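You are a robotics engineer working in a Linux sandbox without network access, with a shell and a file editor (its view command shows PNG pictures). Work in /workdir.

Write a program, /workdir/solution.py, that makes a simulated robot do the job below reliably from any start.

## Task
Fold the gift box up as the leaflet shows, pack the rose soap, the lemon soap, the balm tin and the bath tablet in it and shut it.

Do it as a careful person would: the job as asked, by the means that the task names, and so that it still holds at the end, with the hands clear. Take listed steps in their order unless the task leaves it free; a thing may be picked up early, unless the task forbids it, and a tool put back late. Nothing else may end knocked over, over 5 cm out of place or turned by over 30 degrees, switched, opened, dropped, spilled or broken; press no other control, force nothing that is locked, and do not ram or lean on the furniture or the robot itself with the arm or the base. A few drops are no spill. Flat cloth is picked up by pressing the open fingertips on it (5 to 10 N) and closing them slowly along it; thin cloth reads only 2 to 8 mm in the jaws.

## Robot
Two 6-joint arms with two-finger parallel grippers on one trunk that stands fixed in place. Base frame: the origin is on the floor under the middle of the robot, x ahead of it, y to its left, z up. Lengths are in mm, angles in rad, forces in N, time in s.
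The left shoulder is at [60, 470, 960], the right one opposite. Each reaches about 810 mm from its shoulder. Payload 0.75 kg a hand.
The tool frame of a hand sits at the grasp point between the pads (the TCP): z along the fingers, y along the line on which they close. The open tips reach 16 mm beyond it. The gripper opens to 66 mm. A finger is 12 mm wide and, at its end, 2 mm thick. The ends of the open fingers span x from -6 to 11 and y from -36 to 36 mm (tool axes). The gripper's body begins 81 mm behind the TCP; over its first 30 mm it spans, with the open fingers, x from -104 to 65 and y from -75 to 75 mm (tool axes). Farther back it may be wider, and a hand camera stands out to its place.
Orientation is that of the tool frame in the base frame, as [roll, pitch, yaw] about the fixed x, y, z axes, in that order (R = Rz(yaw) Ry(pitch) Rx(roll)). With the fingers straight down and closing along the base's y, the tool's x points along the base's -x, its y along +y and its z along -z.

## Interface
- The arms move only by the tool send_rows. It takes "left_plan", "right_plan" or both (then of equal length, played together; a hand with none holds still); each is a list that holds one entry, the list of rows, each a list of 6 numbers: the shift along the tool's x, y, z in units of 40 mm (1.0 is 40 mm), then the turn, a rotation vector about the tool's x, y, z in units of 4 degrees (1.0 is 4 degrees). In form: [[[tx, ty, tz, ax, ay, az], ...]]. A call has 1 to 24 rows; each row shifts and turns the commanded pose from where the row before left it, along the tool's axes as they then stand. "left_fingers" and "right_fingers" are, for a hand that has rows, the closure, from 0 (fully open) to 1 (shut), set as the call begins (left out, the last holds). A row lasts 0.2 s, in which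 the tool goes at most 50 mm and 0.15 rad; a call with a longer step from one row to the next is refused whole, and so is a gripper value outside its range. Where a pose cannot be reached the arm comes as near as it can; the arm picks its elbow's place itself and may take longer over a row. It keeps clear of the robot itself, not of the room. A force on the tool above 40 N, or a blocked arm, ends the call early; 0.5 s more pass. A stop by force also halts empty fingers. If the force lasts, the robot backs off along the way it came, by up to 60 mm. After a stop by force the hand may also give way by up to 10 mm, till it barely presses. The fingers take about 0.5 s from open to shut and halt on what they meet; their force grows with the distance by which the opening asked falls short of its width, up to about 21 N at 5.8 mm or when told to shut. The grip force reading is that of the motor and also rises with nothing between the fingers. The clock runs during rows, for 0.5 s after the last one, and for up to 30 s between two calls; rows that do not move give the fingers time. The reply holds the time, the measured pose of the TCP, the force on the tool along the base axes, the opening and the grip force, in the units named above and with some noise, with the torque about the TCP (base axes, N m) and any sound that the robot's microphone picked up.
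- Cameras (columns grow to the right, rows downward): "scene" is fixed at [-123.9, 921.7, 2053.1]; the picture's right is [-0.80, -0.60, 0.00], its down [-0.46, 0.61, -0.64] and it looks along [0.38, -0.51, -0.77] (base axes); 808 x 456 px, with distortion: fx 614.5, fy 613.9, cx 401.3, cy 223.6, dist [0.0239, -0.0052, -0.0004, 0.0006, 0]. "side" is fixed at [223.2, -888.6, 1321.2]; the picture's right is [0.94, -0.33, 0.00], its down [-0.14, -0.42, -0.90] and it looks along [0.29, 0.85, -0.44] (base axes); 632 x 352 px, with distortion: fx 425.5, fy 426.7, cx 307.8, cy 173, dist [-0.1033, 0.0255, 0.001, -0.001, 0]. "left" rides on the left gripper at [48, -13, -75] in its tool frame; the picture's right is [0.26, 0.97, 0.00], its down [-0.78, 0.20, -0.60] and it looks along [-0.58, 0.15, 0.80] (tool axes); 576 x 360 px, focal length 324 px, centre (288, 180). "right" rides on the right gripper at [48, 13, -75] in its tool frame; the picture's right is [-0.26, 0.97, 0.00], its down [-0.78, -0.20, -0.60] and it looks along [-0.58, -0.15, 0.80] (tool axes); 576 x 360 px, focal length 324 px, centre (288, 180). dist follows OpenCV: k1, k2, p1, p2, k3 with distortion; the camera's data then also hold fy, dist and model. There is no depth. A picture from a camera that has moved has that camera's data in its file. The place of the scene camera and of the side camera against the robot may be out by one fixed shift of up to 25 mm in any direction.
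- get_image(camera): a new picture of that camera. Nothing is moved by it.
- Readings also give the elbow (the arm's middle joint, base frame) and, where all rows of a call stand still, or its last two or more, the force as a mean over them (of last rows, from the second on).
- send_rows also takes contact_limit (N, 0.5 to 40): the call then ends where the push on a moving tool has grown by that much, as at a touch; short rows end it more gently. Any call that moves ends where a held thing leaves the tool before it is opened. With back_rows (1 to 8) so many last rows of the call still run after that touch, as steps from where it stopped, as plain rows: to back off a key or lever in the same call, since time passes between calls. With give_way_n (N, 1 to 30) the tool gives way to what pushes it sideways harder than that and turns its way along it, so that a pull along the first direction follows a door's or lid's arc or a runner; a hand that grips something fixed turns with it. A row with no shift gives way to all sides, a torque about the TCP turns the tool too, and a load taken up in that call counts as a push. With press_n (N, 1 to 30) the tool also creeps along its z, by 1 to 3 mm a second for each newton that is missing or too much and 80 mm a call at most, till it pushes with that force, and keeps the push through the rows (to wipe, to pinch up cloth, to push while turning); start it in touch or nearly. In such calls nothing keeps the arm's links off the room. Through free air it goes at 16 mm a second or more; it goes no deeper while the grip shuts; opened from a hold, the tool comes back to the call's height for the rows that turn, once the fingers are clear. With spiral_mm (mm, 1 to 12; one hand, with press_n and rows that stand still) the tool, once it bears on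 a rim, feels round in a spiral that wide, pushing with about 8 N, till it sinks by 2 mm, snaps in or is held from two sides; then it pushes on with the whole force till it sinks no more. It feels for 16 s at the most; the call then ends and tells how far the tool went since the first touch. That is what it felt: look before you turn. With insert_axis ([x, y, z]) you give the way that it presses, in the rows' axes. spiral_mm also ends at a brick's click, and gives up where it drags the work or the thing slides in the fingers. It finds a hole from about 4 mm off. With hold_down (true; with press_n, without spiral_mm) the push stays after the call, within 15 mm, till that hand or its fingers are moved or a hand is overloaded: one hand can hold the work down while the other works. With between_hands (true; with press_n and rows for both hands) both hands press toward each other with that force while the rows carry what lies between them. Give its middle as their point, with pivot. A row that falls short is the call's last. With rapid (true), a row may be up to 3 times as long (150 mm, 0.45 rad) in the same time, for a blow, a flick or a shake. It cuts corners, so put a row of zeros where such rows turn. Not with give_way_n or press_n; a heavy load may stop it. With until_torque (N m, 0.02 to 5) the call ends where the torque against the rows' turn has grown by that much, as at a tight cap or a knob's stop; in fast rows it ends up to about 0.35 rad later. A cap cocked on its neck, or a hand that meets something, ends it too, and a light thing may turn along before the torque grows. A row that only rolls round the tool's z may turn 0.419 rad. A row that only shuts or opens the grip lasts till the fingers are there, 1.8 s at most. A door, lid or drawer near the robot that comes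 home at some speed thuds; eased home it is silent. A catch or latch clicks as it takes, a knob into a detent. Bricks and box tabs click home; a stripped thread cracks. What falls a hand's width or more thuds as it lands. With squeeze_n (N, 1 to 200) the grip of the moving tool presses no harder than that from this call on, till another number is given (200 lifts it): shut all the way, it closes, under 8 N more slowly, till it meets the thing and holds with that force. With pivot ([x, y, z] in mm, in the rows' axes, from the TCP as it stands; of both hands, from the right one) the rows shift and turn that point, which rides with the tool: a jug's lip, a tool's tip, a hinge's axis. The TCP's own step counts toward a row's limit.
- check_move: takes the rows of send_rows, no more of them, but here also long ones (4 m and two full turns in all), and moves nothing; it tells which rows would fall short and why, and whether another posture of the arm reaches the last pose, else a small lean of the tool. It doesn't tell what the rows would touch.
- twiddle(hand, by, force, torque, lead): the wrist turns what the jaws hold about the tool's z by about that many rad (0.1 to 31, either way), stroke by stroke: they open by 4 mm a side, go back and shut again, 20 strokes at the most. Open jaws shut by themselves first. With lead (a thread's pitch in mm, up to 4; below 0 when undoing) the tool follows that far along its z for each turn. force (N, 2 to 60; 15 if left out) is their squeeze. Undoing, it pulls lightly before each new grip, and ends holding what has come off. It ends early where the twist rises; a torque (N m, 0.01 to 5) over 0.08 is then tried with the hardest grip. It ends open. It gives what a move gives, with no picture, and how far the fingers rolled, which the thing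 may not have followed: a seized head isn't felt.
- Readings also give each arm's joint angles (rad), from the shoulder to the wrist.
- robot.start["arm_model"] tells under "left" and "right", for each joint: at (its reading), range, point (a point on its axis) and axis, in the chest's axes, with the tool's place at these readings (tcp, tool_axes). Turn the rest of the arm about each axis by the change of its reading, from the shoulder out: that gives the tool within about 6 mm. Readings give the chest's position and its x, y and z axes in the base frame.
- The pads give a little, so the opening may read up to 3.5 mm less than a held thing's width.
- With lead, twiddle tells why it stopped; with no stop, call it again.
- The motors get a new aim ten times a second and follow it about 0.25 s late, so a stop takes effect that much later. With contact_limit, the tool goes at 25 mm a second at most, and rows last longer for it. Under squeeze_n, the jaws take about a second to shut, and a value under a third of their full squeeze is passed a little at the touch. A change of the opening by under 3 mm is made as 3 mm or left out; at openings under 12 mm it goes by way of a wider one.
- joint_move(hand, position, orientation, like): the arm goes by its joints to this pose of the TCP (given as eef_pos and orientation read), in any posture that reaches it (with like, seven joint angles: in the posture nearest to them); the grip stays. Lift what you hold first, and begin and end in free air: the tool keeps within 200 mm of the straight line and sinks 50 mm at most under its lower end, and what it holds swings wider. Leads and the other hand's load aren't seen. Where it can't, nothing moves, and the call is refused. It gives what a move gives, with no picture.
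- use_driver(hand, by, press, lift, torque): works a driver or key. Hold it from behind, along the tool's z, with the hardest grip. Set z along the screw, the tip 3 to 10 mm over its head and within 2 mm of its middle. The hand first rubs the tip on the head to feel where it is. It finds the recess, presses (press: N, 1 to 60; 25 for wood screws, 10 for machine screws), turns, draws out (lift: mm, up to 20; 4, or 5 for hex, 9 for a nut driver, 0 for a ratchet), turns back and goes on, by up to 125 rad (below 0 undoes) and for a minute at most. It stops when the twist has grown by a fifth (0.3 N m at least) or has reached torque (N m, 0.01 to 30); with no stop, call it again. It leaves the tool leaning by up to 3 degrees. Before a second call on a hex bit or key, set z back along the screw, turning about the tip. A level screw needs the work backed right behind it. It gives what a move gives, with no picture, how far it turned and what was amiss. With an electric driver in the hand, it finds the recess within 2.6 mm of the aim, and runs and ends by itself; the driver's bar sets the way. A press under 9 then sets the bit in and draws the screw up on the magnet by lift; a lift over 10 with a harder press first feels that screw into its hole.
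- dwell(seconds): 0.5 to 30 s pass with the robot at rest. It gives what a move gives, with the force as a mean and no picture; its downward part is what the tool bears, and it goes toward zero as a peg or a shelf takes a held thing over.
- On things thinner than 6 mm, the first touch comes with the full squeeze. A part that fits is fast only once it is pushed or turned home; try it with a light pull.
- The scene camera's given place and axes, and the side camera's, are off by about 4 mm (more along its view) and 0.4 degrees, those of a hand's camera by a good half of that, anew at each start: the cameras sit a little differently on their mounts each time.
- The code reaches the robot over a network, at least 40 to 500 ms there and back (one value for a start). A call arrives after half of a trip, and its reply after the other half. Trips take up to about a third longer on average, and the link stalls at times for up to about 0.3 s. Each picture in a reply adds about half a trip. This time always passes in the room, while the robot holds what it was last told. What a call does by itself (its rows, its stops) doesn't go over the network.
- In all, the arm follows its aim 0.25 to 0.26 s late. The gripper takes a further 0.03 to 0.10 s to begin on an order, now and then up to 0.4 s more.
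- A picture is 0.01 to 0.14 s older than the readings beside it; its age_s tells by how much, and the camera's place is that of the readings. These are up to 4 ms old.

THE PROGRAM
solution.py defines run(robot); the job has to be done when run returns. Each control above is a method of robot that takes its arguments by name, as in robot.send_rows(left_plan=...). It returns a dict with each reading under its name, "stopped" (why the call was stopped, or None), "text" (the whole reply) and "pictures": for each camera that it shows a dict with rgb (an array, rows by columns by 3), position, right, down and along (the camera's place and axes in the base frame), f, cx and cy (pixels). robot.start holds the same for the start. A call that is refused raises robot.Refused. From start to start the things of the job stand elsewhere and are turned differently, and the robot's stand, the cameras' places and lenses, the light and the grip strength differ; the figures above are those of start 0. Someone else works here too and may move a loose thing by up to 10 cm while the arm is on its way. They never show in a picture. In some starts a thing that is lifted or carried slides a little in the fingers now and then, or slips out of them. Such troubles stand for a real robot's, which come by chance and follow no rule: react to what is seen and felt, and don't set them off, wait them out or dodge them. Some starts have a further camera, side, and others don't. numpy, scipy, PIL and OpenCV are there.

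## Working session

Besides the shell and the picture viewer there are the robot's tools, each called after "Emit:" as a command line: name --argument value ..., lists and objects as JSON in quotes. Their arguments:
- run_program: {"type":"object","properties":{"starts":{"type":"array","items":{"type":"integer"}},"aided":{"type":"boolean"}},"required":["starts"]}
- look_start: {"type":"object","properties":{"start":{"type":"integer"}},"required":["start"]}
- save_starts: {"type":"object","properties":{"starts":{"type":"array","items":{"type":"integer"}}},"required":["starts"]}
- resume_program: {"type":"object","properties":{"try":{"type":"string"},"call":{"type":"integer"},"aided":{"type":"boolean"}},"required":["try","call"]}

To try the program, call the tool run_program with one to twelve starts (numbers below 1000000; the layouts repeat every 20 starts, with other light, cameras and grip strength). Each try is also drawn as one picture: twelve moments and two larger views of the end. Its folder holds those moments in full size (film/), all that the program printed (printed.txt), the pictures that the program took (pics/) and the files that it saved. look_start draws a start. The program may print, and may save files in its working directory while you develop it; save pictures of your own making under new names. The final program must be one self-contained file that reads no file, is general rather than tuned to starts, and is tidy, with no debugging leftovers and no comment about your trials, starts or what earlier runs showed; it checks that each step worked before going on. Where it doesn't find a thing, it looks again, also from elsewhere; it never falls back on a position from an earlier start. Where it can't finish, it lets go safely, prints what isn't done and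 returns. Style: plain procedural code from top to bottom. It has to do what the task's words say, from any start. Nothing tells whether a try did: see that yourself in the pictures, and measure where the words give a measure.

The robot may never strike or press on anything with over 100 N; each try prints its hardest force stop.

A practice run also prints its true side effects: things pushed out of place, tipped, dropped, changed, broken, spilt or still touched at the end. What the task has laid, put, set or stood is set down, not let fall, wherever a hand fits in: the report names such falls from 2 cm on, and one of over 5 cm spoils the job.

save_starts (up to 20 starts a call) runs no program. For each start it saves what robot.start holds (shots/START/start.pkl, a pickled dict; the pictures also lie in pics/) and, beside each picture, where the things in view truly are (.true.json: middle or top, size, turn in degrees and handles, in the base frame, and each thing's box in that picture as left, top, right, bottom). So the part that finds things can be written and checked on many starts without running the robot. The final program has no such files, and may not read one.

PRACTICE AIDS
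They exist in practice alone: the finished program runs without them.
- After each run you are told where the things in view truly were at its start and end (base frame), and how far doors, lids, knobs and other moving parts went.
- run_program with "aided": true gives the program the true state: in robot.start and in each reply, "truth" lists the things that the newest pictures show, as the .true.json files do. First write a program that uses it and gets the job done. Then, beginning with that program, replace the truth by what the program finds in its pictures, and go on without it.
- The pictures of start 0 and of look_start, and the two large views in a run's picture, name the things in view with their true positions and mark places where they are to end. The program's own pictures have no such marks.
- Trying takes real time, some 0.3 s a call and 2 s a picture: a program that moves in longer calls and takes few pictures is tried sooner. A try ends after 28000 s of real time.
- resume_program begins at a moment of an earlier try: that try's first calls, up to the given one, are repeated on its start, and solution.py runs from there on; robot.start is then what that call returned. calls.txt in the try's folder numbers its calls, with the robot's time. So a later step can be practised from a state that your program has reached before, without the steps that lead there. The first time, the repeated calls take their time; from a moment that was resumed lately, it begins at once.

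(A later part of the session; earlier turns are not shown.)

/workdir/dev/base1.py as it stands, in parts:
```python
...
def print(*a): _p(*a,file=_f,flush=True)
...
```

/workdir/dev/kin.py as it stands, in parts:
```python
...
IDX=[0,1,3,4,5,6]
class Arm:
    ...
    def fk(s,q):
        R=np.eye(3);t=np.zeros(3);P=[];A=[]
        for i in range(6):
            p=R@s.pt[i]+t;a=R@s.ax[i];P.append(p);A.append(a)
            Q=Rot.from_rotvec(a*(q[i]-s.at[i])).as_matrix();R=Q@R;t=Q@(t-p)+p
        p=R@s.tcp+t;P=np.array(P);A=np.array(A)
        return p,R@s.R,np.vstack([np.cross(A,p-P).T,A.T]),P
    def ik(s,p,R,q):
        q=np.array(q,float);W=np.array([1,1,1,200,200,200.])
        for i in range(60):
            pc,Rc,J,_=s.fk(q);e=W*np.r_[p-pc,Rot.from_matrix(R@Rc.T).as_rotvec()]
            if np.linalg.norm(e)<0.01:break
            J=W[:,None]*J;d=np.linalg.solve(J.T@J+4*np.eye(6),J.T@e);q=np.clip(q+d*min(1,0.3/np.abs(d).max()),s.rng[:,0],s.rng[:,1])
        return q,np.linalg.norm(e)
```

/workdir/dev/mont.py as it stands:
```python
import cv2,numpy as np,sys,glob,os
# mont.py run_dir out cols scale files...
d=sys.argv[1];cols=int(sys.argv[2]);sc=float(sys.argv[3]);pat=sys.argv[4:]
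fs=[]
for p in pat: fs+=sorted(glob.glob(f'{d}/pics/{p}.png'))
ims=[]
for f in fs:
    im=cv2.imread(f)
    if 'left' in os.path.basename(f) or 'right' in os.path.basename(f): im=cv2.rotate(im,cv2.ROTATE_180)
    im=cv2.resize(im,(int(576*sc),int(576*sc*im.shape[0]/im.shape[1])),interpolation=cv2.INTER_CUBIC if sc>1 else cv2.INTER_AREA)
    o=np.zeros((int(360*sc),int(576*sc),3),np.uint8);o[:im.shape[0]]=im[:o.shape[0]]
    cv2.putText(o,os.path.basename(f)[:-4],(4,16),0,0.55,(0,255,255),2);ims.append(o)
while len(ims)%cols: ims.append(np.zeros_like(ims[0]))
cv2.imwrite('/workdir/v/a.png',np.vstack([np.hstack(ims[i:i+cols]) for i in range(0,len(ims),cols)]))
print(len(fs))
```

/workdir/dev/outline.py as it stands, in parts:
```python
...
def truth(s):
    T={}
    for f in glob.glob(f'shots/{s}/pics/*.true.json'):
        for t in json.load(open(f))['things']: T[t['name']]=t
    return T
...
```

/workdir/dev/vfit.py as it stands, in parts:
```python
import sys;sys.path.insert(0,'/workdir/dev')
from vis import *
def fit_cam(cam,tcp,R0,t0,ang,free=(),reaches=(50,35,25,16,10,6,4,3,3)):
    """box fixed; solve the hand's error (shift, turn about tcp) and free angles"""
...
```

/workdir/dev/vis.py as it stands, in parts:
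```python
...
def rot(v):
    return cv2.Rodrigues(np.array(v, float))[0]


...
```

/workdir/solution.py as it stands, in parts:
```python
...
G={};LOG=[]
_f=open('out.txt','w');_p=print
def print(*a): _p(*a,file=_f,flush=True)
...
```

Emit:
run_program --starts '[12,5]' --aided true

```text
start 12: the program ran to its end; ended at 371 s after 218 calls; force stops 0; side effects: none; picture: runs/008_start12/film.png
truly, at the start (base frame, mm): gift box middle [460.0, -101.0, 839.0], turned 180.0 degrees; rose soap middle [478.0, 231.0, 847.0], turned -72.0 degrees; gift box inside top [460.0, -103.0, 841.0], turned 180.0 degrees; lemon soap middle [403.0, 150.0, 847.0], turned -72.0 degrees; balm tin middle [473.0, 131.0, 847.0], turned -2.0 degrees; bath tablet middle [391.0, 241.0, 847.0], turned -1.0 degrees; gift box right side middle [362.0, -100.0, 839.0], turned to 0.0 degrees (shut 90.0, open 0.0); gift box right front ear middle [363.0, 5.0, 839.0], turned to -0.0 degrees (shut 90.0, open 0.0); gift box right back ear middle [361.0, -203.0, 839.0], turned to 0.0 degrees (shut 90.0, open 0.0); gift box front wall middle [461.0, 2.0, 839.0], turned to -0.0 degrees (shut 90.0, open 0.0); gift box wall top middle [461.0, 27.0, 839.0], turned to 0.0 degrees (shut 90.0, open 0.0); gift box inner wall middle [461.0, 52.0, 839.0], turned to 0.0 degrees (shut 90.0, open 0.0); gift box back wall middle [459.0, -204.0, 839.0], turned to -0.0 degrees (shut 90.0, open 0.0); gift box right lid wing middle [370.0, -304.0, 839.0], turned to 0.0 degrees (shut 90.0, open 0.0); UV steriliser start button middle [593.0, 300.0, 868.0], slid to -0.0 (shut 0.0, open 2.0); gift box left side middle [558.0, -102.0, 839.0], turned to 0.0 degrees (shut 90.0, open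 0.0)
truly, at the end (base frame, mm): gift box middle [460.0, -101.0, 839.0], turned 180.0 degrees; rose soap middle [478.0, 231.0, 847.0], turned -72.0 degrees; gift box inside top [460.0, -103.0, 841.0], turned 180.0 degrees; lemon soap middle [403.0, 150.0, 847.0], turned -72.0 degrees; balm tin middle [473.0, 131.0, 847.0], turned -2.0 degrees; bath tablet middle [391.0, 241.0, 847.0], turned -1.0 degrees; gift box right lid wing middle [370.0, -304.0, 839.0], turned to 0.0 degrees (shut 90.0, open 0.0); gift box lid flap middle [457.0, -396.0, 839.0], turned to 0.0 degrees (shut 90.0, open 0.0); gift box right back ear middle [361.0, -203.0, 839.0], turned to 0.0 degrees (shut 90.0, open 0.0); gift box lid middle [458.0, -302.0, 839.0], turned to 0.0 degrees (shut 90.0, open 0.0); gift box back wall middle [459.0, -204.0, 839.0], turned to -0.0 degrees (shut 90.0, open 0.0); gift box left lid wing middle [546.0, -306.0, 839.0], turned to 0.0 degrees (shut 90.0, open 0.0); gift box right side middle [362.0, -100.0, 839.0], turned to 0.0 degrees (shut 90.0, open 0.0); wax pot's bail middle [625.0, -430.0, 899.0], turned to -0.0 degrees (shut 0.0, open 180.0); gift box left back ear middle [557.0, -205.0, 839.0], turned to 0.0 degrees (shut 90.0, open 0.0); UV steriliser lid middle [649.0, 370.0, 905.0], turned to -0.0 degrees (shut 0.0, open 105.0)
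truly, parts that move: gift box right side turns from 90 (shut) to 0 (open) degrees: 0 at the start, 0 to 0 on the way, 0 at the end; gift box right front ear turns from 90 (shut) to 0 (open) degrees: -0 at the start, -0 to -0 on the way, -0 at the end; gift box right back ear turns from 90 (shut) to 0 (open) degrees: 0 at the start, 0 to 0 on the way, 0 at the end; gift box front wall turns from 90 (shut) to 0 (open) degrees: -0 at the start, -0 to -0 on the way, -0 at the end; gift box wall top turns from 90 (shut) to 0 (open) degrees: 0 at the start, 0 to 0 on the way, 0 at the end; gift box inner wall turns from 90 (shut) to 0 (open) degrees: 0 at the start, 0 to 0 on the way, 0 at the end; gift box back wall turns from 90 (shut) to 0 (open) degrees: -0 at the start, -0 to -0 on the way, -0 at the end; gift box right lid wing turns from 90 (shut) to 0 (open) degrees: 0 at the start, 0 to 0 on the way, 0 at the end

start 5: the program ran to its end; ended at 358 s after 222 calls; force stops 0; side effects: none; picture: runs/008_start5/film.png
truly, at the start (base frame, mm): gift box middle [410.0, -100.0, 839.0], turned 180.0 degrees; rose soap middle [441.0, 216.0, 847.0], turned -105.0 degrees; gift box inside top [410.0, -102.0, 841.0], turned 180.0 degrees; lemon soap middle [341.0, 139.0, 847.0], turned -80.0 degrees; balm tin middle [426.0, 142.0, 847.0], turned -7.0 degrees; bath tablet middle [355.0, 224.0, 847.0], turned -4.0 degrees; gift box right front ear middle [312.0, 5.0, 839.0], turned to -0.0 degrees (shut 90.0, open 0.0); gift box right side middle [312.0, -100.0, 839.0], turned to 0.0 degrees (shut 90.0, open 0.0); gift box front wall middle [410.0, 3.0, 839.0], turned to -0.0 degrees (shut 90.0, open 0.0); gift box wall top middle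 [410.0, 28.0, 839.0], turned to 0.0 degrees (shut 90.0, open 0.0); gift box inner wall middle [410.0, 52.0, 839.0], turned to 0.0 degrees (shut 90.0, open 0.0); gift box right back ear middle [312.0, -203.0, 839.0], turned to 0.0 degrees (shut 90.0, open 0.0); UV steriliser start button middle [543.0, 300.0, 868.0], slid to -0.0 (shut 0.0, open 2.0); gift box back wall middle [410.0, -204.0, 839.0], turned to -0.0 degrees (shut 90.0, open 0.0); gift box left front ear middle [508.0, 5.0, 839.0], turned to -0.0 degrees (shut 90.0, open 0.0); gift box left side middle [508.0, -100.0, 839.0], turned to 0.0 degrees (shut 90.0, open 0.0)
truly, at the end (base frame, mm): gift box middle [410.0, -100.0, 839.0], turned 180.0 degrees; rose soap middle [441.0, 216.0, 847.0], turned -105.0 degrees; gift box inside top [410.0, -102.0, 841.0], turned 180.0 degrees; lemon soap middle [341.0, 139.0, 847.0], turned -80.0 degrees; balm tin middle [426.0, 142.0, 847.0], turned -7.0 degrees; bath tablet middle [355.0, 224.0, 847.0], turned -4.0 degrees; gift box right lid wing middle [322.0, -304.0, 839.0], turned to 0.0 degrees (shut 90.0, open 0.0); gift box lid flap middle [410.0, -395.0, 839.0], turned to 0.0 degrees (shut 90.0, open 0.0); gift box lid middle [410.0, -302.0, 839.0], turned to 0.0 degrees (shut 90.0, open 0.0); gift box right back ear middle [312.0, -203.0, 839.0], turned to 0.0 degrees (shut 90.0, open 0.0); gift box back wall middle [410.0, -204.0, 839.0], turned to -0.0 degrees (shut 90.0, open 0.0); gift box left lid wing middle [498.0, -304.0, 839.0], turned to 0.0 degrees (shut 90.0, open 0.0); UV steriliser start button middle [543.0, 300.0, 868.0], slid to -0.0 (shut 0.0, open 2.0); wax pot's bail middle [575.0, -430.0, 899.0], turned to -0.0 degrees (shut 0.0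, open 180.0); gift box right side middle [312.0, -100.0, 839.0], turned to 0.0 degrees (shut 90.0, open 0.0); UV steriliser lid middle [599.0, 370.0, 905.0], turned to -0.0 degrees (shut 0.0, open 105.0)
truly, parts that move: gift box right front ear turns from 90 (shut) to 0 (open) degrees: -0 at the start, -0 to -0 on the way, -0 at the end; gift box right side turns from 90 (shut) to 0 (open) degrees: 0 at the start, 0 to 0 on the way, 0 at the end; gift box front wall turns from 90 (shut) to 0 (open) degrees: -0 at the start, -0 to -0 on the way, -0 at the end; gift box wall top turns from 90 (shut) to 0 (open) degrees: 0 at the start, 0 to 0 on the way, 0 at the end; gift box inner wall turns from 90 (shut) to 0 (open) degrees: 0 at the start, 0 to 0 on the way, 0 at the end; gift box right back ear turns from 90 (shut) to 0 (open) degrees: 0 at the start, 0 to 0 on the way, 0 at the end; UV steriliser start button slides from 0 (shut) to 2 (open) mm: -0 at the start, -0 to -0 on the way, -0 at the end; gift box back wall turns from 90 (shut) to 0 (open) degrees: -0 at the start, -0 to -0 on the way, -0 at the end
```

```bash
cd /workdir; cat > dev/t2.py <<'E'
from vfit import *
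from kin import *
import sys
np.set_printoptions(precision=1,suppress=True,linewidth=200)
for run,s in (('008_start12',12),('008_start5',5)):
    st=pickle.load(open(f'shots/{s}/start.pkl','rb'));A={h:Arm(st,h) for h in('left','right')}
    L=pickle.load(open(f'runs/{run}/log.pkl','rb'))
    D={'left':[],'right':[]};V={'left':[],'right':[]};qp={};dirs={}
    for e in L:
        if e[0]=='pic':
            _,h,cam,T,r=e
            b=[t for t in st_truth if t['name']=='gift box'][0] if 0 else None
            from outline import truth
            b=truth(s)['gift box'];yaw={12:-0.6,5:0}[s]
            o=fit_cam(cam,np.array(r[h+'_eef_pos']),rot([0,0,np.radians(yaw)]),np.array(b['centre'][:2]+[839.5]),{})
            if o is None: continue
            x,sd,k,n,rms,_,_=o
            if k>80 and rms<0.75: V[h].append((np.array(r[h+'_joint angles'])[IDX],x,sd,dirs[h]))
            continue
        h,p,R,r=e;a=A[h];qm=np.array(r[h+'_joint angles'])[IDX]
        if 'out of reach' in r['text']: print('oor',h,[l for l in r['text'].split('\n') if 'reach' in l]);qp.pop(h,None);continue
        pm=np.array(r[h+'_eef_pos']);Rm=Rot.from_euler('xyz',r[h+'_orientation']).as_matrix()
        qc,_=a.ik(p,R,qm);q2,_=a.ik(pm,Rm,qm)
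        if h in qp:
            dq=qc-qp[h];dirs[h]=np.sign(dq)
            if np.abs(dq).max()<0.05: D[h].append((qc,np.sign(dq),(q2-qc)*1e3,a.fk(qc)[3]))
        qp[h]=qc
    pickle.dump((D,V),open(f'dev/cal{s}.pkl','wb'))
    for h in D:
        q,sg,er,P=[np.array(v) for v in zip(*D[h])]
        print(s,h,len(q),len(V[h]))
        for j in range(6):
            print('  j',j,'pos',er[sg[:,j]>0,j].mean().round(1),er[sg[:,j]>0,j].std().round(1),'neg',er[sg[:,j]<0,j].mean().round(1),er[sg[:,j]<0,j].std().round(1))
        X=np.array([v[1] for v in V[h]]);X[:,3:]=np.degrees(X[:,3:]);print('  hand err mean',X.mean(0),'sd',X.std(0))
E
python3 dev/t2.py
```

```text
12 left 63 21
  j 0 pos -5.3 1.5 neg 4.5 1.7
  j 1 pos -2.7 3.7 neg 25.2 6.1
  j 2 pos -8.3 4.9 neg 4.3 8.3
  j 3 pos -9.3 4.2 neg -1.8 3.7
  j 4 pos 2.5 4.7 neg 4.4 5.3
  j 5 pos -4.2 4.4 neg 6.3 4.1
  hand err mean [ 1.5 -0.6 -2.1  0.1  2.1  4.7] sd [1.7 1.6 1.8 1.2 1.  0.6]
12 right 63 21
  j 0 pos -5.2 2.3 neg 2.8 2.6
  j 1 pos -6.5 3.4 neg 17.4 7.6
  j 2 pos -3.6 5.4 neg 8.9 8.3
  j 3 pos 5.7 5.6 neg 10.5 4.8
  j 4 pos -4.3 4.1 neg 1.1 5.2
  j 5 pos -10.5 5.6 neg 2.0 6.1
  hand err mean [-0.2  1.9  0.6 -0.   0.4 -6.6] sd [1.2 1.5 0.9 1.7 1.1 0.4]
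5 left 65 21
  j 0 pos -5.4 1.8 neg 3.9 1.4
  j 1 pos -0.6 5.2 neg 25.4 7.8
  j 2 pos -11.6 7.6 neg -1.0 12.1
  j 3 pos -10.8 4.2 neg -3.8 5.2
  j 4 pos 5.3 5.7 neg 10.3 5.8
  j 5 pos -3.7 5.3 neg 6.8 5.1
  hand err mean [ 2.6  7.3  2.6 -0.7  2.1 -0.7] sd [1.6 2.  2.5 0.8 0.5 1. ]
5 right 65 21
  j 0 pos -9.0 1.7 neg 2.1 2.4
  j 1 pos -9.9 2.8 neg 12.3 6.5
  j 2 pos -6.9 4.5 neg 5.5 5.0
  j 3 pos 7.5 4.8 neg 12.2 5.6
  j 4 pos 3.2 3.2 neg 7.3 4.2
  j 5 pos -7.1 4.6 neg 3.5 5.0
  hand err mean [-1.6  2.1 -0.2 -1.4 -1.5  1.2] sd [2.3 3.  1.5 0.5 0.5 0.3]
```

```bash
cd /workdir; cat > dev/t3.py <<'E'
from kin import *
np.set_printoptions(precision=1,suppress=True,linewidth=200)
def grav(a,q):
    p,R,J,P=a.fk(q);A=J[3:].T
    pts=[(P[1]+P[2])/2,(P[2]+P[4])/2,P[4]+R[:,2]*110-R[:,0]*15];m=[0.9,0.8,0.85];first=[1,2,5]
    return np.array([sum(mm*9.81e-3*np.cross(c-P[j],[0,0,-1])@A[j] for c,mm,f in zip(pts,m,first) if f>=j) for j in range(6)])
for s in (12,5):
    st=pickle.load(open(f'shots/{s}/start.pkl','rb'));A={h:Arm(st,h) for h in('left','right')}
    D,V=pickle.load(open(f'dev/cal{s}.pkl','rb'))
    for h in D:
        a=A[h];q,sg,er,P=[np.array(v) for v in zip(*D[h])];g=np.array([grav(a,x) for x in q])
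        print(s,h,'g',g.mean(0),g.std(0))
        for j in range(6):
            o=''
            for d in (1,-1):
                k=sg[:,j]==d;X=np.c_[np.ones(k.sum()),g[k,j]];c=np.linalg.lstsq(X+1e-6,er[k,j],rcond=1e-4)[0];o+=f' {d}: {c} sd {(er[k,j]-X@c).std():.1f}'
            print('   j',j,o)
        # hand error
        for name in ('off','off+sag','off+sag+dir','off+sag+tool','all'):
            Xs=[];Y=[];W=[]
            for q,x,sd,dr in V[h]:
                p,R,J,_=a.fk(q);g=grav(a,q);C=[J,np.vstack([R,0*R]),np.vstack([0*R,R])*1e-3*3]
                C=[J*0.02,np.vstack([R,0*R])*2.5,np.vstack([0*R,R])*(0.05 if name in('off+sag+tool','all') else 0.004),np.array([[0.5,0,0],[0,0.5,0],[0,0,0.1],[0,0,0],[0,0,0],[0,0,0.005]])]
                if 'sag' in name or name=='all':C.append(J*g*0.005);C.append(J*np.tanh(g/0.05)*0.01)
                if 'dir' in name or name=='all':C.append(J*dr*0.005)
                Xs.append(np.hstack(C));Y.append(x);W.append(1/np.sqrt(sd**2+np.array([.3,.3,.3,.001,.001,.001])**2))
            X=np.vstack(Xs);y=np.concatenate(Y);w=np.concatenate(W)
            c=np.linalg.solve((X*w[:,None]**2).T@X+np.eye(X.shape[1]),X.T@(w*w*y));r=(y-X@c).reshape(-1,6);r[:,3:]=np.degrees(r[:,3:])
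            print('  ',name,'res',r.std(0),'joint',c[:6]*20,'camshift',c[6:9]*2.5,'tool',c[9:12], c[15:] if name=='all' else '')
E
python3 dev/t3.py
```

```text
12 left g [ 0.   8.4  3.9 -0.2  0.3 -0. ] [0.  0.7 0.2 0.2 0.2 0. ]
   j 0  1: [-5.3 -0. ] sd 1.5 -1: [4.5 0. ] sd 1.7
   j 1  1: [-33.2   3.6] sd 3.1 -1: [-27.6   6.3] sd 3.9
   j 2  1: [-14.9   1.7] sd 4.9 -1: [-38.5  10.8] sd 8.1
   j 3  1: [-9.1  1. ] sd 4.2 -1: [-1.1  7. ] sd 3.2
   j 4  1: [2.4 0.3] sd 4.7 -1: [2.7 5. ] sd 5.2
   j 5  1: [-3.6 75.4] sd 4.2 -1: [  6.2 -24.4] sd 4.0
   off res [1.  1.2 1.8 0.4 0.3 0.2] joint [-2.9  2.3 -7.7  0.9 16.9 91.9] camshift [-0.9 -0.4  3.9] tool [ 1.1 -1.  -0.9] 
   off+sag res [1.  1.2 1.8 0.4 0.3 0.2] joint [ -2.6   5.1 -12.9  -0.8  16.2  92.5] camshift [-0.7 -0.4  3.7] tool [ 1.2 -0.8 -0.9] 
   off+sag+dir res [0.9 1.2 1.8 0.4 0.3 0.2] joint [ -3.    4.7 -13.9  -1.   16.   92. ] camshift [-0.8 -0.6  3.6] tool [ 1.3 -1.1 -0.9] 
   off+sag+tool res [1.  1.2 1.8 0.4 0.3 0.2] joint [ -2.6   5.1 -13.1  -1.1  16.   13.3] camshift [-0.7 -0.4  3.7] tool [ 0.1 -0.1 -1.7] 
   all res [0.9 1.2 1.8 0.4 0.3 0.2] joint [ -2.9   4.7 -14.2  -1.3  15.8  13.2] camshift [-0.9 -0.6  3.6] tool [ 0.1 -0.1 -1.7] [ 0.  -0.1  0.5 -0.1 -0.4 -0.   0.   0.1 -0.4 -0.2  0.1 -0.  -0.   0.1  0.1 -0.1  0.2 -0.1]
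12 right g [ 0.   6.6  3.7 -0.1  0.2  0. ] [0.  1.3 0.2 0.3 0.1 0. ]
   j 0  1: [-5.2 -0. ] sd 2.3 -1: [2.8 0. ] sd 2.6
   j 1  1: [-15.    1.3] sd 3.1 -1: [-12.7   4.6] sd 4.3
   j 2  1: [22.5 -7.2] sd 5.1 -1: [ 82.  -19.7] sd 7.5
   j 3  1: [ 5.4 -6.2] sd 5.3 -1: [10.4 -2.2] sd 4.7
   j 4  1: [-4.6  2.8] sd 4.1 -1: [-1.4 12.5] sd 4.9
   j 5  1: [-10.1 -83.2] sd 5.4 -1: [  2.2 121.2] sd 5.9
   off res [1.1 0.9 1.1 0.5 0.3 0.2] joint [  8.3   2.1  -6.5 -12.1  -0.3 121.4] camshift [-0.3 -1.4  0.7] tool [0.3 1.5 1.2] 
   off+sag res [1.  0.9 1.  0.5 0.3 0.2] joint [  8.3  -1.6  -8.7 -11.8   0.1 121.2] camshift [-0.2 -1.4  0.9] tool [0.4 1.6 1.2] 
   off+sag+dir res [1.1 0.9 1.  0.5 0.4 0.2] joint [  8.4  -2.3  -8.2 -11.6   0.8 121.6] camshift [-0.2 -1.5  1.1] tool [0.5 1.6 1.2] 
   off+sag+tool res [1.  0.9 1.  0.5 0.4 0.2] joint [  8.4  -1.7  -8.7 -11.8   0.1  17.7] camshift [-0.1 -1.5  0.9] tool [0.  0.1 2.2] 
   all res [1.  0.9 1.  0.5 0.4 0.2] joint [  8.5  -2.4  -8.3 -11.5   0.9  17.8] camshift [-0.2 -1.5  1.1] tool [0.  0.1 2.2] [ 0.   0.1  0.3  0.4 -0.3 -0.   0.  -0.1 -0.2 -0.1 -0.1 -0.   0.1  0.1  0.1 -0.  -0.1  0.1]
5 left g [ 0.   7.8  3.9 -0.1  0.3 -0. ] [0.  0.9 0.2 0.2 0.2 0. ]
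   j 0  1: [-5.4 -0. ] sd 1.8 -1: [3.9 0. ] sd 1.4
   j 1  1: [-38.    4.7] sd 3.0 -1: [-34.    7.6] sd 3.3
   j 2  1: [-71.3  15.4] sd 7.1 -1: [-34.3   8.4] sd 12.0
   j 3  1: [-8.5 12.2] sd 3.6 -1: [-2.8 16. ] sd 4.0
   j 4  1: [ 7.8 -7.7] sd 5.5 -1: [13.5 -8.7] sd 5.6
   j 5  1: [-3.4 49.3] sd 5.3 -1: [  6.8 125.2] sd 4.6
   off res [0.5 1.7 1.  0.4 0.2 0.7] joint [-21.8   5.5 -14.5  49.2  28.3 -35.8] camshift [ 3.3 -0.  -3.1] tool [-0.2 -1.1  0.4] 
   off+sag res [0.5 1.7 0.9 0.4 0.2 0.7] joint [-22.3   8.1  -4.5  49.6  27.7 -36.4] camshift [ 2.9 -0.1 -3.3] tool [-0.2 -1.5  0.4] 
   off+sag+dir res [0.5 1.7 0.9 0.4 0.2 0.7] joint [-22.5   8.8  -3.   49.8  27.2 -37.6] camshift [ 2.8 -0.1 -3.5] tool [-0.1 -1.6  0.4] 
   off+sag+tool res [0.5 1.7 0.9 0.4 0.2 0.7] joint [-22.4   8.2  -4.4  49.6  28.   -5.2] camshift [ 2.8 -0.1 -3.3] tool [-0.  -0.1  0.7] 
   all res [0.5 1.7 0.9 0.4 0.2 0.7] joint [-22.5   9.   -2.8  49.7  27.5  -5.4] camshift [ 2.7 -0.1 -3.6] tool [-0.  -0.1  0.7] [ 0.  -0.1 -0.6 -0.   0.7  0.   0.   0.2 -0.1  0.2  0.  -0.4 -0.   0.1 -0.1  0.1 -0.2 -0.1]
5 right g [ 0.   5.9  3.6 -0.   0.1  0. ] [0.  1.3 0.2 0.3 0.1 0. ]
   j 0  1: [-9. -0.] sd 1.7 -1: [2.1 0. ] sd 2.4
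   j 1  1: [-17.2   1.2] sd 2.3 -1: [-14.    4.4] sd 1.8
   j 2  1: [22.3 -8.2] sd 4.0 -1: [33.7 -7.7] sd 4.8
   j 3  1: [7.6 0.8] sd 4.8 -1: [12.6  6.3] sd 5.3
   j 4  1: [3.2 0.5] sd 3.2 -1: [ 5.3 10.7] sd 3.9
   j 5  1: [ -6.7 -82.1] sd 4.4 -1: [3.5 9.1] sd 5.0
   off res [1.1 1.  1.8 0.4 0.4 0.2] joint [ 16.3  -1.3   3.2 -36.7  -8.3   7.5] camshift [-0.4  2.6  0.3] tool [0.2 0.7 0.1] 
   off+sag res [1.1 1.  1.8 0.4 0.4 0.2] joint [ 16.4  -3.    4.2 -36.5  -7.7   7.2] camshift [-0.3  2.6  0.4] tool [0.2 0.7 0.1] 
   off+sag+dir res [1.2 0.9 1.8 0.4 0.4 0.2] joint [ 16.6  -4.1   3.4 -36.4  -7.1   7.7] camshift [-0.4  2.6  0.6] tool [0.3 0.7 0.1] 
   off+sag+tool res [1.1 1.  1.8 0.4 0.4 0.2] joint [ 16.4  -3.1   4.  -36.4  -7.6   1. ] camshift [-0.3  2.6  0.4] tool [0.  0.1 0.1] 
   all res [1.2 0.9 1.8 0.4 0.4 0.2] joint [ 16.6  -4.2   3.2 -36.3  -7.    1.1] camshift [-0.4  2.6  0.6] tool [0.  0.1 0.1] [ 0.   0.1 -0.   0.3  0.1  0.   0.  -0.1  0.1 -0.  -0.1  0.1  0.1  0.1  0.1 -0.1 -0.  -0.1]
```

```bash
cd /workdir; cat > dev/lib2.py <<'E'
import numpy as np, cv2, pickle
from scipy.spatial.transform import Rotation as Rot
np.set_printoptions(precision=1,suppress=True,linewidth=200)
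_f=open('out.txt','w');_p=print
def print(*a): _p(*a,file=_f,flush=True)
DOWN=np.diag([-1.,1,-1])
def E(axis,deg): return Rot.from_euler(axis,deg,degrees=True).as_matrix()
def aim(az,tilt,roll=0): return E('z',az)@E('y',-tilt)@DOWN@E('z',roll)
def pose(r,h): return np.array(r[h+'_eef_pos'],float),Rot.from_euler('xyz',r[h+'_orientation']).as_matrix()
G={};LOG=[]
OFF={'right':np.array([16.4,-3,4.2,-36.5,-7.7,7.2])/1e3,'left':np.array([-22.3,8.1,-4.5,49.6,27.7,-36.4])/1e3}
def grav(a,q):
    p,R,J,P=a.fk(q);A=J[3:].T
    pts=[(P[1]+P[2])/2,(P[2]+P[4])/2,P[4]+R[:,2]*110-R[:,0]*15];m=[0.9,0.8,0.85];first=[1,2,5]
    return np.array([sum(mm*9.81e-3*np.cross(c-P[j],[0,0,-1])@A[j] for c,mm,f in zip(pts,m,first) if f>=j) for j in range(6)])
def lag(h,q,d):
    g=grav(G['A'][h],q)
    if h=='right': lo=[-9,-17.2+1.2*g[1],-7,7.5,3.2,-7];hi=[2.1,-14+4.4*g[1],5.5,12.2,7.3,3.5]
    else: lo=[-5.4,-38+4.7*g[1],-11.6,-10.8,5.3,-3.7];hi=[3.9,-34+7.6*g[1],-1,-3.8,10.3,6.8]
    lo=np.array(lo);hi=np.array(hi)
    return ((lo+hi)/2-d*(hi-lo)/2)/1e3
def qmeas(h):
    r=G['r'];return G['A'][h].ik(*pose(r,h),np.array(r[h+'_joint angles'])[IDX])[0]
def true(h): return G['A'][h].fk(qmeas(h)+OFF[h])[:2]
def init(robot):
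    G['robot']=robot;G['r']=robot.start;G['A']={h:Arm(robot.start if 'arm_model' in robot.start else START,h) for h in OFF}
    for h in OFF: G[h]=dict(cmd=pose(robot.start,h),want=true(h),q=qmeas(h)+OFF[h],d=np.zeros(6),f=0)
def plan(h,pts,step,ang,off):
    """pts: list of (point, R): tool point off is carried along straight lines"""
    s=G[h];a=G['A'][h];p,R=s['want'];p=p+R@off;q=s['q'];d=s['d'].copy();cp,cR=s['cmd'];rows=[];states=[]
    for p2,R2 in pts:
        p2=np.array(p2,float);rv=Rot.from_matrix(R.T@R2).as_rotvec()
        n=int(max(1,np.ceil(np.linalg.norm(p2-p)/step),np.ceil(np.linalg.norm(rv)/ang)))
        for i in range(1,n+1):
            Ri=R@Rot.from_rotvec(rv*i/n).as_matrix();pi=p+(p2-p)*i/n-Ri@off
            q2,e=a.ik(pi,Ri,q)
            if e>1: print('IK miss',h,pi,round(e,1),q2*57.3)
            d=np.clip(d+(q2-q)/0.002,-1,1);q=q2
            np_,nR=a.fk(q-OFF[h]-lag(h,q,d))[:2]
            rows.append([float(v) for v in np.r_[cR.T@(np_-cp)/40,Rot.from_matrix(cR.T@nR).as_rotvec()/np.radians(4)]]);cp,cR=np_,nR
            states.append(dict(cmd=(cp,cR),want=(pi,Ri),q=q,d=d.copy()))
        p,R=p2,R2
    return rows,states
def offset(h,finger):
    return np.array([0,finger*(G[h].get('open',66)/2),16.])
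def move(paths,f={},step=25,ang=0.11,still=0,say=True,**k):
    """paths: {hand:(pts,finger)}"""
    P={}
    for h in f: G[h]['open']=66*(1-f[h]);k[h+'_fingers']=f[h]
    for h,(pts,finger) in paths.items(): P[h]=plan(h,pts,step,ang,offset(h,finger))
    n=max(len(v[0]) for v in P.values())+still
    for i in range(0,n,24):
        m=min(24,n-i)
        r=G['r']=G['robot'].send_rows(**{h+'_plan':[(P[h][0]+[[0]*6]*n)[i:i+m]] for h in P},**k)
        bad=r['stopped'] or 'out of reach' in r['text']
        for h in P:
            G[h].update(P[h][1][min(i+m,len(P[h][1]))-1])
            if bad: G[h].update(cmd=pose(r,h),want=true(h),q=qmeas(h)+OFF[h],d=np.zeros(6))
        extra=[l for l in r['text'].split('\n') if ':' not in l or 'reach' in l or 'sound' in l or 'hear' in l]
        if bad or extra: print('!!',r['stopped'],extra)
        if bad:break
    if say:
        s=''
        for h in P:
            p,R=true(h);t=p+R@offset(h,paths[h][1]);w=np.array(paths[h][0][-1][0],float)
            s+=f"{h[0]} {loc(w)} err {t-w} F {np.array(r[h+'_wrist_force']).round()} op {r[h+'_opening']} "
        print(len(open('n','a+').name)*'' if 0 else '',s,state())
    return r
def go(h,p,R=None,finger=0,f=None,**k):
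    R=G[h]['want'][1] if R is None else R
    return move({h:([(p,R)],finger)},f={} if f is None else {h:f},**k)
def look(c):
    q=G['robot'].get_image(camera=c)
    LOG.append(('pic',c,q['pictures'][c],q.get('truth'),{k:v for k,v in G['r'].items() if k!='pictures'}))
    G['r']=dict(G['r'],truth=q.get('truth'))
    return q
def state():
    s='';G.setdefault('ang',{})
    for x in G['r'].get('truth') or []:
        if x['name']=='gift box': s=f"| {x['centre'][0]:.0f},{x['centre'][1]:.0f},{x['centre'][2]:.0f} y{(x['yaw'])%360-180:.0f} t{x['tilt']} "+s
        elif x['name'].startswith('gift box') and 'now' in x:
            n=''.join(w[0] for w in x['name'][9:].split());G['ang'][n]=x['now']
            if abs(x['now'])>0.6: s+=f"{n}={x['now']:.0f} "
    return s
def sync():
    for x in G['r']['truth']:
        if x['name']=='gift box': G['box']=(np.array(x['centre'][:2]+[838.]),E('z',x['yaw']-180))
def B(x,y,z): return G['box'][0]+G['box'][1]@np.array([x,y,z],float)
def loc(p): return G['box'][1].T@(p-G['box'][0])
def BR(az,tilt,roll=0): return G['box'][1]@aim(az,tilt,roll)
def save(): pickle.dump(LOG,open('log.pkl','wb'))
E
cat > dev/mk.sh <<'E'
cd /workdir; cat dev/kin.py dev/lib2.py - > solution.py
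E
sh dev/mk.sh <<'E'
def run(robot):
    init(robot);sync()
    go('right',B(-110,-120,150),BR(0,0))
    go('left',B(20,60,80),BR(-55,40),f=1)
    go('left',B(20,60,-12),step=15)
    h='right';R=BR(0,30,-90)
    go(h,B(-128,-40,50),R,finger=1,f=0);look(h)
    go(h,B(-128,-40,0),R,finger=1,step=8);look(h)
    go(h,B(-128,-40,-3),R,finger=1,step=8);sync()
    go(h,B(-119,-40,-1),R,finger=1,step=3);look(h)
    go(h,B(-112,-40,0),R,finger=1,step=3);look(h)
    for x,z in ((-112,6),(-111,12),(-108,20),(-102,26)):
        go(h,B(x,-40,z),R,finger=1,step=3)
    look(h);look('scene')
    save()
E
cat > dev/o.sh <<'E'
d=$(ls -d /workdir/runs/* | tail -1); echo $d; cat $d/out.txt; cd /workdir; python3 dev/mont.py $d ${1:-3} ${2:-0.85} '00[1-9]_*' '0[1-9]?_*' '[1-9]??_*'
E
python3 - <<'E'
import sys;sys.path.insert(0,'/workdir/dev')
exec(open('/workdir/solution.py').read().replace("open('out.txt','w')","sys.stdout"))
print(aim(0,30,-90))
E
```

```text
[[-0.  -0.9  0.5]
 [-1.   0.   0. ]
 [-0.  -0.5 -0.9]]
```

```bash
cd /workdir; sed -i 's/BR(0,30,-90)/BR(0,30,90)/; s/finger=1/finger=-1/g' solution.py
```

```text
(no output)
```

Emit:
run_program --starts '[5]' --aided true

```text
start 5: the program ran to its end; ended at 24 s after 18 calls; force stops 0; side effects: guest box is still touched; picture: runs/009_start5/film.png
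truly, at the start (base frame, mm): gift box middle [410.0, -100.0, 839.0], turned 180.0 degrees; rose soap middle [441.0, 216.0, 847.0], turned -105.0 degrees; gift box inside top [410.0, -102.0, 841.0], turned 180.0 degrees; lemon soap middle [341.0, 139.0, 847.0], turned -80.0 degrees; balm tin middle [426.0, 142.0, 847.0], turned -7.0 degrees; bath tablet middle [355.0, 224.0, 847.0], turned -4.0 degrees; gift box right front ear middle [312.0, 5.0, 839.0], turned to -0.0 degrees (shut 90.0, open 0.0); gift box right side middle [312.0, -100.0, 839.0], turned to 0.0 degrees (shut 90.0, open 0.0); gift box front wall middle [410.0, 3.0, 839.0], turned to -0.0 degrees (shut 90.0, open 0.0); gift box wall top middle [410.0, 28.0, 839.0], turned to 0.0 degrees (shut 90.0, open 0.0); gift box inner wall middle [410.0, 52.0, 839.0], turned to 0.0 degrees (shut 90.0, open 0.0); gift box right back ear middle [312.0, -203.0, 839.0], turned to 0.0 degrees (shut 90.0, open 0.0); UV steriliser start button middle [543.0, 300.0, 868.0], slid to -0.0 (shut 0.0, open 2.0); gift box back wall middle [410.0, -204.0, 839.0], turned to -0.0 degrees (shut 90.0, open 0.0); gift box left front ear middle [508.0, 5.0, 839.0], turned to -0.0 degrees (shut 90.0, open 0.0); gift box left side middle [508.0, -100.0, 839.0], turned to 0.0 degrees (shut 90.0, open 0.0)
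truly, at the end (base frame, mm): gift box middle [414.0, -104.0, 839.0], turned -179.0 degrees; rose soap middle [441.0, 216.0, 847.0], turned -105.0 degrees; gift box inside top [415.0, -106.0, 841.0], turned -179.0 degrees; lemon soap middle [341.0, 139.0, 847.0], turned -80.0 degrees; balm tin middle [426.0, 142.0, 847.0], turned -7.0 degrees; bath tablet middle [355.0, 224.0, 847.0], turned -4.0 degrees; gift box front wall middle [412.0, -1.0, 840.0], turned to 0.0 degrees (shut 90.0, open 0.0); gift box right side middle [316.0, -107.0, 840.0], turned to 0.0 degrees (shut 90.0, open 0.0); gift box wall top middle [411.0, 24.0, 840.0], turned to -0.0 degrees (shut 90.0, open 0.0); gift box right back ear middle [319.0, -209.0, 840.0], turned to 0.0 degrees (shut 90.0, open 0.0); gift box inner wall middle [411.0, 48.0, 840.0], turned to -0.0 degrees (shut 90.0, open 0.0); gift box left front ear middle [510.0, 3.0, 840.0], turned to 0.0 degrees (shut 90.0, open 0.0); gift box left side middle [513.0, -102.0, 840.0], turned to 0.0 degrees (shut 90.0, open 0.0); gift box right front ear middle [314.0, -2.0, 840.0], turned to 0.0 degrees (shut 90.0, open 0.0); gift box back wall middle [417.0, -208.0, 839.0], turned to -0.0 degrees (shut 90.0, open 0.0); gift box right lid wing middle [331.0, -311.0, 840.0], turned to 0.0 degrees (shut 90.0, open 0.0)
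truly, parts that move: gift box right front ear turns from 90 (shut) to 0 (open) degrees: -0 at the start, -0 to -0 on the way, 0 at the end; gift box right side turns from 90 (shut) to 0 (open) degrees: 0 at the start, 0 to 0 on the way, 0 at the end; gift box front wall turns from 90 (shut) to 0 (open) degrees: -0 at the start, -0 to -0 on the way, 0 at the end; gift box wall top turns from 90 (shut) to 0 (open) degrees: 0 at the start, 0 to 0 on the way, -0 at the end; gift box inner wall turns from 90 (shut) to 0 (open) degrees: 0 at the start, 0 to 0 on the way, -0 at the end; gift box right back ear turns from 90 (shut) to 0 (open) degrees: 0 at the start, 0 to 0 on the way, 0 at the end; UV steriliser start button slides from 0 (shut) to 2 (open) mm: -0 at the start, -0 to -0 on the way, -0 at the end; gift box back wall turns from 90 (shut) to 0 (open) degrees: -0 at the start, -0 to -0 on the way, -0 at the end
```

```bash
cd /workdir; sh dev/o.sh
```

```text
/workdir/runs/009_start5
 r [-110. -120.  150.] err [ 1.8  0.3 -1.7] F [1. 2. 0.] op 66.0  | 410,-100,839 y0 t0 
 l [20. 60. 80.] err [-1.9  2.1 -2. ] F [-3.  3.  0.] op 0.0  | 410,-100,839 y0 t0 
 l [ 20.  60. -12.] err [ 3.8 -2.7 13.8] F [-1.  2.  9.] op 0.0  | 412,-103,839 y0 t0 
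IK miss right [ 302.6 -140.   918.4] 8.9 [ 66.6   8.6 112.8 -35.8  51.6 175. ]
 r [-128.  -40.   50.] err [-0.8 -0.9 -0.6] F [-1. -2. -0.] op 66.0  | 412,-103,839 y0 t0 
IK miss right [ 302.6 -140.   911.2] 12.3 [ 66.6   9.3 113.4 -36.4  50.5 175. ]
IK miss right [ 302.6 -140.   904.1] 15.9 [ 66.6  10.  114.  -37.1  49.5 175. ]
IK miss right [ 302.6 -140.   896.9] 19.6 [ 66.6  10.8 114.5 -37.8  48.5 175. ]
IK miss right [ 302.6 -140.   889.8] 23.3 [ 66.6  11.6 115.  -38.5  47.4 175. ]
IK miss right [ 302.6 -140.   882.6] 27.2 [ 66.6  12.5 115.4 -39.3  46.4 175. ]
IK miss right [ 302.6 -140.   875.5] 31.2 [ 66.6  13.3 115.9 -40.   45.5 175. ]
IK miss right [ 302.6 -140.   868.4] 35.3 [ 66.6  14.2 116.2 -40.9  44.5 175. ]
 r [-128.  -40.    0.] err [-0.3 -3.3  2.2] F [-1.  0.  4.] op 66.0  | 412,-103,839 y0 t0 
IK miss right [ 302.6 -140.   865.4] 37.0 [ 66.6  14.6 116.4 -41.2  44.1 175. ]
 r [-128.  -40.   -3.] err [ 0.1 -3.   5.2] F [-4. -4. 15.] op 65.7  | 412,-103,839 y0 t0 
IK miss right [ 305.3 -140.8  865.9] 35.3 [ 66.2  14.6 116.3 -41.2  43.9 175. ]
IK miss right [ 308.1 -141.5  866.4] 33.6 [ 65.7  14.6 116.2 -41.1  43.8 175. ]
IK miss right [ 310.8 -142.2  866.9] 31.9 [ 65.3  14.6 116.  -41.1  43.7 175. ]
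IK miss right [ 313.6 -143.   867.4] 30.2 [ 64.8  14.6 115.9 -41.   43.6 175. ]
 r [-119.  -40.   -1.] err [-10.6   0.1   3.2] F [-13. -10.  16.] op 66.0  | 412,-103,839 y0 t0 
IK miss right [ 315.9 -143.   867.7] 28.7 [ 64.5  14.7 115.6 -40.9  43.5 175. ]
IK miss right [ 318.2 -143.   868. ] 27.3 [ 64.2  14.8 115.4 -40.8  43.5 175. ]
IK miss right [ 320.6 -143.   868.4] 25.8 [ 63.8  14.9 115.1 -40.7  43.4 175. ]
 r [-112.  -40.    0.] err [-10.9   3.    1.9] F [-11.  -6.   9.] op 66.0  | 412,-103,839 y0 t0 
IK miss right [ 320.6 -143.   871.4] 24.1 [ 63.8  14.6 115.  -40.4  43.8 175. ]
IK miss right [ 320.6 -143.   874.4] 22.4 [ 63.8  14.2 114.8 -40.   44.2 175. ]
 r [-112.  -40.    6.] err [-1.  -3.  -0.6] F [-1. -1. -2.] op 66.0  | 414,-104,839 y1 t0 
IK miss right [ 320.9 -143.   876.4] 21.0 [ 63.8  14.  114.6 -39.8  44.5 175. ]
IK miss right [ 321.2 -143.   878.4] 19.7 [ 63.7  13.8 114.5 -39.5  44.7 175. ]
IK miss right [ 321.6 -143.   880.4] 18.4 [ 63.7  13.5 114.3 -39.3  45.  175. ]
 r [-111.  -40.   12.] err [-0.6 -1.8  0.2] F [ 0.  0. -3.] op 66.0  | 414,-104,839 y1 t0 
IK miss right [ 322.6 -143.   883. ] 16.4 [ 63.6  13.3 114.1 -39.   45.3 175. ]
IK miss right [ 323.6 -143.   885.7] 14.4 [ 63.4  13.  113.8 -38.7  45.6 175. ]
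IK miss right [ 324.6 -143.   888.4] 12.5 [ 63.3  12.8 113.5 -38.4  46.  175. ]
 r [-108.  -40.   20.] err [-1.2 -0.6  0.1] F [-0.  1. -3.] op 66.0  | 414,-104,839 y1 t0 
IK miss right [ 326.6 -143.   890.4] 10.3 [ 63.   12.7 113.2 -38.1  46.2 175. ]
IK miss right [ 328.6 -143.   892.4] 8.2 [ 62.7  12.6 112.8 -37.8  46.4 175. ]
IK miss right [ 330.6 -143.   894.4] 6.1 [ 62.4  12.6 112.5 -37.6  46.6 175. ]
 r [-102.  -40.   26.] err [-1.1  0.4 -0.4] F [-0. -0. -3.] op 66.0  | 414,-104,839 y1 t0 
6
```

View /workdir/v/a.png

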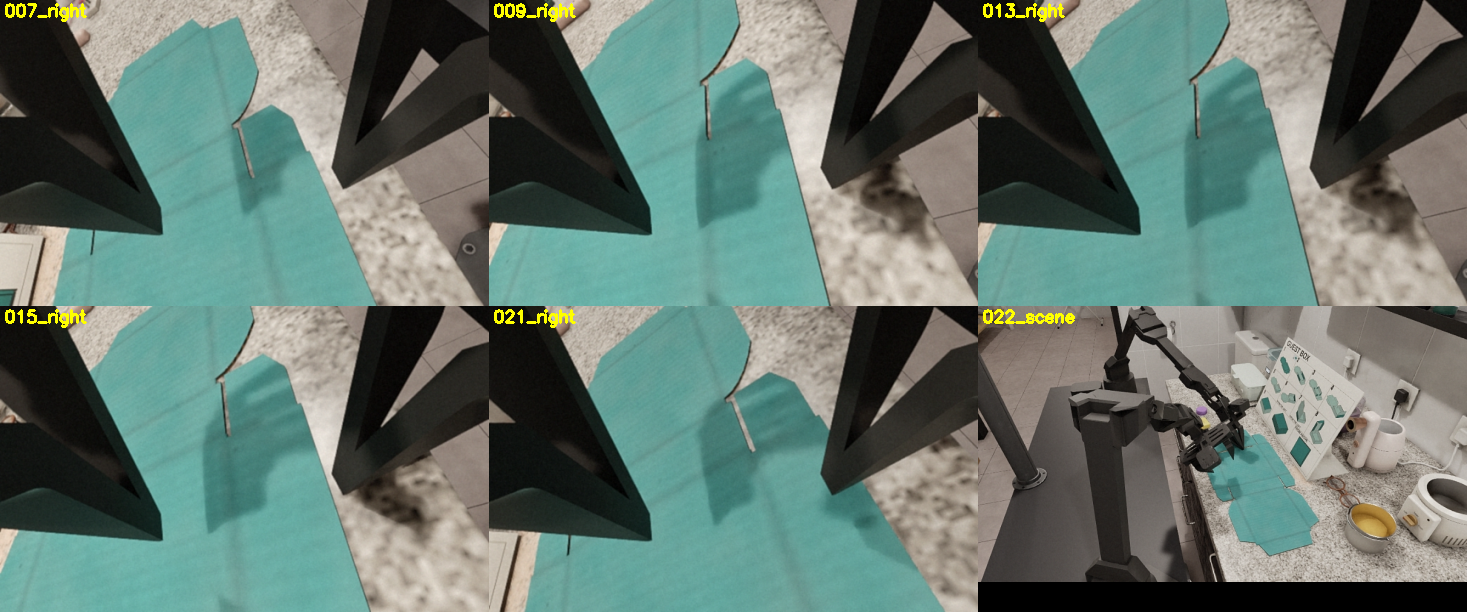

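```bash
cd /workdir; sed -i "s/if e>1: print('IK miss',h,pi,round(e,1),q2\*57.3)/if e>1 and i==n: print('IK miss',h,pi,round(e,1),q2*57.3)/" dev/lib2.py
sh dev/mk.sh <<'E'
def run(robot):
    init(robot);sync()
    go('left',[260,380,1080],DOWN)
    h='right';R=BR(0,2,-90)
    go(h,B(-60,0,50),R,finger=-1,f=0);look(h)
    go(h,B(-60,0,6),R,finger=-1,step=8)
    go(h,B(-60,0,-3),R,finger=-1,step=3);look(h)
    move({h:([(B(-60,0,-3),R)],-1)},still=8,right_fingers=1,squeeze_n=5);look(h)
    for t in (-2,-6,-10,-15,-20):
        G[h]['open']=G['r'][h+'_opening']
        p,Rr=G[h]['want'];a=p+Rr@offset(h,-1)
        go(h,a,BR(0,t,-90),finger=-1,ang=0.02,still=2)
    look(h);look('scene')
    save()
E
```

```text
(no output)
```

Emit:
run_program --starts '[5]' --aided true

```text
start 5: the program ran to its end; ended at 27 s after 15 calls; force stops 0; side effects: guest box is still touched; guest box right side is still touched; picture: runs/010_start5/film.png
truly, at the start (base frame, mm): gift box middle [410.0, -100.0, 839.0], turned 180.0 degrees; rose soap middle [441.0, 216.0, 847.0], turned -105.0 degrees; gift box inside top [410.0, -102.0, 841.0], turned 180.0 degrees; lemon soap middle [341.0, 139.0, 847.0], turned -80.0 degrees; balm tin middle [426.0, 142.0, 847.0], turned -7.0 degrees; bath tablet middle [355.0, 224.0, 847.0], turned -4.0 degrees; gift box right front ear middle [312.0, 5.0, 839.0], turned to -0.0 degrees (shut 90.0, open 0.0); gift box right side middle [312.0, -100.0, 839.0], turned to 0.0 degrees (shut 90.0, open 0.0); gift box front wall middle [410.0, 3.0, 839.0], turned to -0.0 degrees (shut 90.0, open 0.0); gift box wall top middle [410.0, 28.0, 839.0], turned to 0.0 degrees (shut 90.0, open 0.0); gift box inner wall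 middle [410.0, 52.0, 839.0], turned to 0.0 degrees (shut 90.0, open 0.0); gift box right back ear middle [312.0, -203.0, 839.0], turned to 0.0 degrees (shut 90.0, open 0.0); UV steriliser start button middle [543.0, 300.0, 868.0], slid to -0.0 (shut 0.0, open 2.0); gift box back wall middle [410.0, -204.0, 839.0], turned to -0.0 degrees (shut 90.0, open 0.0); gift box left front ear middle [508.0, 5.0, 839.0], turned to -0.0 degrees (shut 90.0, open 0.0); gift box left side middle [508.0, -100.0, 839.0], turned to 0.0 degrees (shut 90.0, open 0.0)
truly, at the end (base frame, mm): gift box middle [397.0, -99.0, 839.0], turned -179.0 degrees; rose soap middle [441.0, 216.0, 847.0], turned -105.0 degrees; gift box inside top [397.0, -101.0, 841.0], turned -179.0 degrees; lemon soap middle [341.0, 139.0, 847.0], turned -80.0 degrees; balm tin middle [426.0, 142.0, 847.0], turned -7.0 degrees; bath tablet middle [355.0, 224.0, 847.0], turned -4.0 degrees; gift box right side middle [299.0, -102.0, 840.0], turned to 0.0 degrees (shut 90.0, open 0.0); gift box right front ear middle [296.0, 4.0, 840.0], turned to 0.0 degrees (shut 90.0, open 0.0); gift box right back ear middle [302.0, -204.0, 840.0], turned to 0.0 degrees (shut 90.0, open 0.0); gift box front wall middle [394.0, 4.0, 840.0], turned to 0.0 degrees (shut 90.0, open 0.0); gift box back wall middle [400.0, -202.0, 839.0], turned to -0.0 degrees (shut 90.0, open 0.0); gift box wall top middle [394.0, 29.0, 840.0], turned to 0.0 degrees (shut 90.0, open 0.0); gift box inner wall middle [393.0, 54.0, 840.0], turned to -0.0 degrees (shut 90.0, open 0.0); gift box left side middle [495.0, -97.0, 840.0], turned to 0.0 degrees (shut 90.0, open 0.0); gift box left front ear middle [492.0, 9.0, 840.0], turned to 0.0 degrees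 (shut 90.0, open 0.0); gift box left back ear middle [497.0, -199.0, 840.0], turned to 0.0 degrees (shut 90.0, open 0.0)
truly, parts that move: gift box right front ear turns from 90 (shut) to 0 (open) degrees: -0 at the start, -0 to -0 on the way, 0 at the end; gift box right side turns from 90 (shut) to 0 (open) degrees: 0 at the start, 0 to 10.6 on the way, 0 at the end; gift box front wall turns from 90 (shut) to 0 (open) degrees: -0 at the start, -0 to -0 on the way, 0 at the end; gift box wall top turns from 90 (shut) to 0 (open) degrees: 0 at the start, 0 to 0 on the way, 0 at the end; gift box inner wall turns from 90 (shut) to 0 (open) degrees: 0 at the start, 0 to 0 on the way, -0 at the end; gift box right back ear turns from 90 (shut) to 0 (open) degrees: 0 at the start, 0 to 0 on the way, 0 at the end; UV steriliser start button slides from 0 (shut) to 2 (open) mm: -0 at the start, -0 to -0 on the way, -0 at the end; gift box back wall turns from 90 (shut) to 0 (open) degrees: -0 at the start, -0 to -0 on the way, -0 at the end
```

```bash
cd /workdir; sh dev/o.sh
```

```text
/workdir/runs/010_start5
 l [-150.  480.  242.] err [ 2.3 -3.3 -7.3] F [ 1. -1.  2.] op 66.0  | 410,-100,839 y0 t0 
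 r [-60.   0.  50.] err [ 0.4  0.8 -0.7] F [0. 0. 1.] op 66.0  | 410,-100,839 y0 t0 
 r [-60.   0.   6.] err [1.1 0.9 0.5] F [-0.  0.  0.] op 66.0  | 410,-100,839 y0 t0 
 r [-60.   0.  -3.] err [1.3 0.7 6.7] F [-2. -3. 15.] op 65.5  | 410,-100,839 y0 t0 
 r [-60.   0.  -3.] err [2.5 1.  6.8] F [-2. -1. 13.] op 60.6  | 409,-100,839 y0 t0 
 r [-62.7   0.   -3.1] err [2.7 1.  6.8] F [-5. -5.  8.] op 60.4  | 409,-100,839 y0 t0 rs=5 
 r [-62.8   0.   -3.1] err [2.5 1.5 6.5] F [-5. -5.  9.] op 58.2  | 409,-100,839 y0 t0 rs=11 
 r [-63.9   0.   -3. ] err [6.2 1.8 5.6] F [-1. -2.  6.] op 41.1  | 406,-99,839 y0 t0 
 r [-72.3   0.   -1.5] err [4.3 0.6 1.7] F [-1. -3.  2.] op 9.4  | 397,-99,839 y1 t0 
 r [-87.6   0.    2.6] err [ 0.7  0.4 -0.7] F [-3. -3.  1.] op 0.0  | 397,-99,839 y1 t0 
5
```

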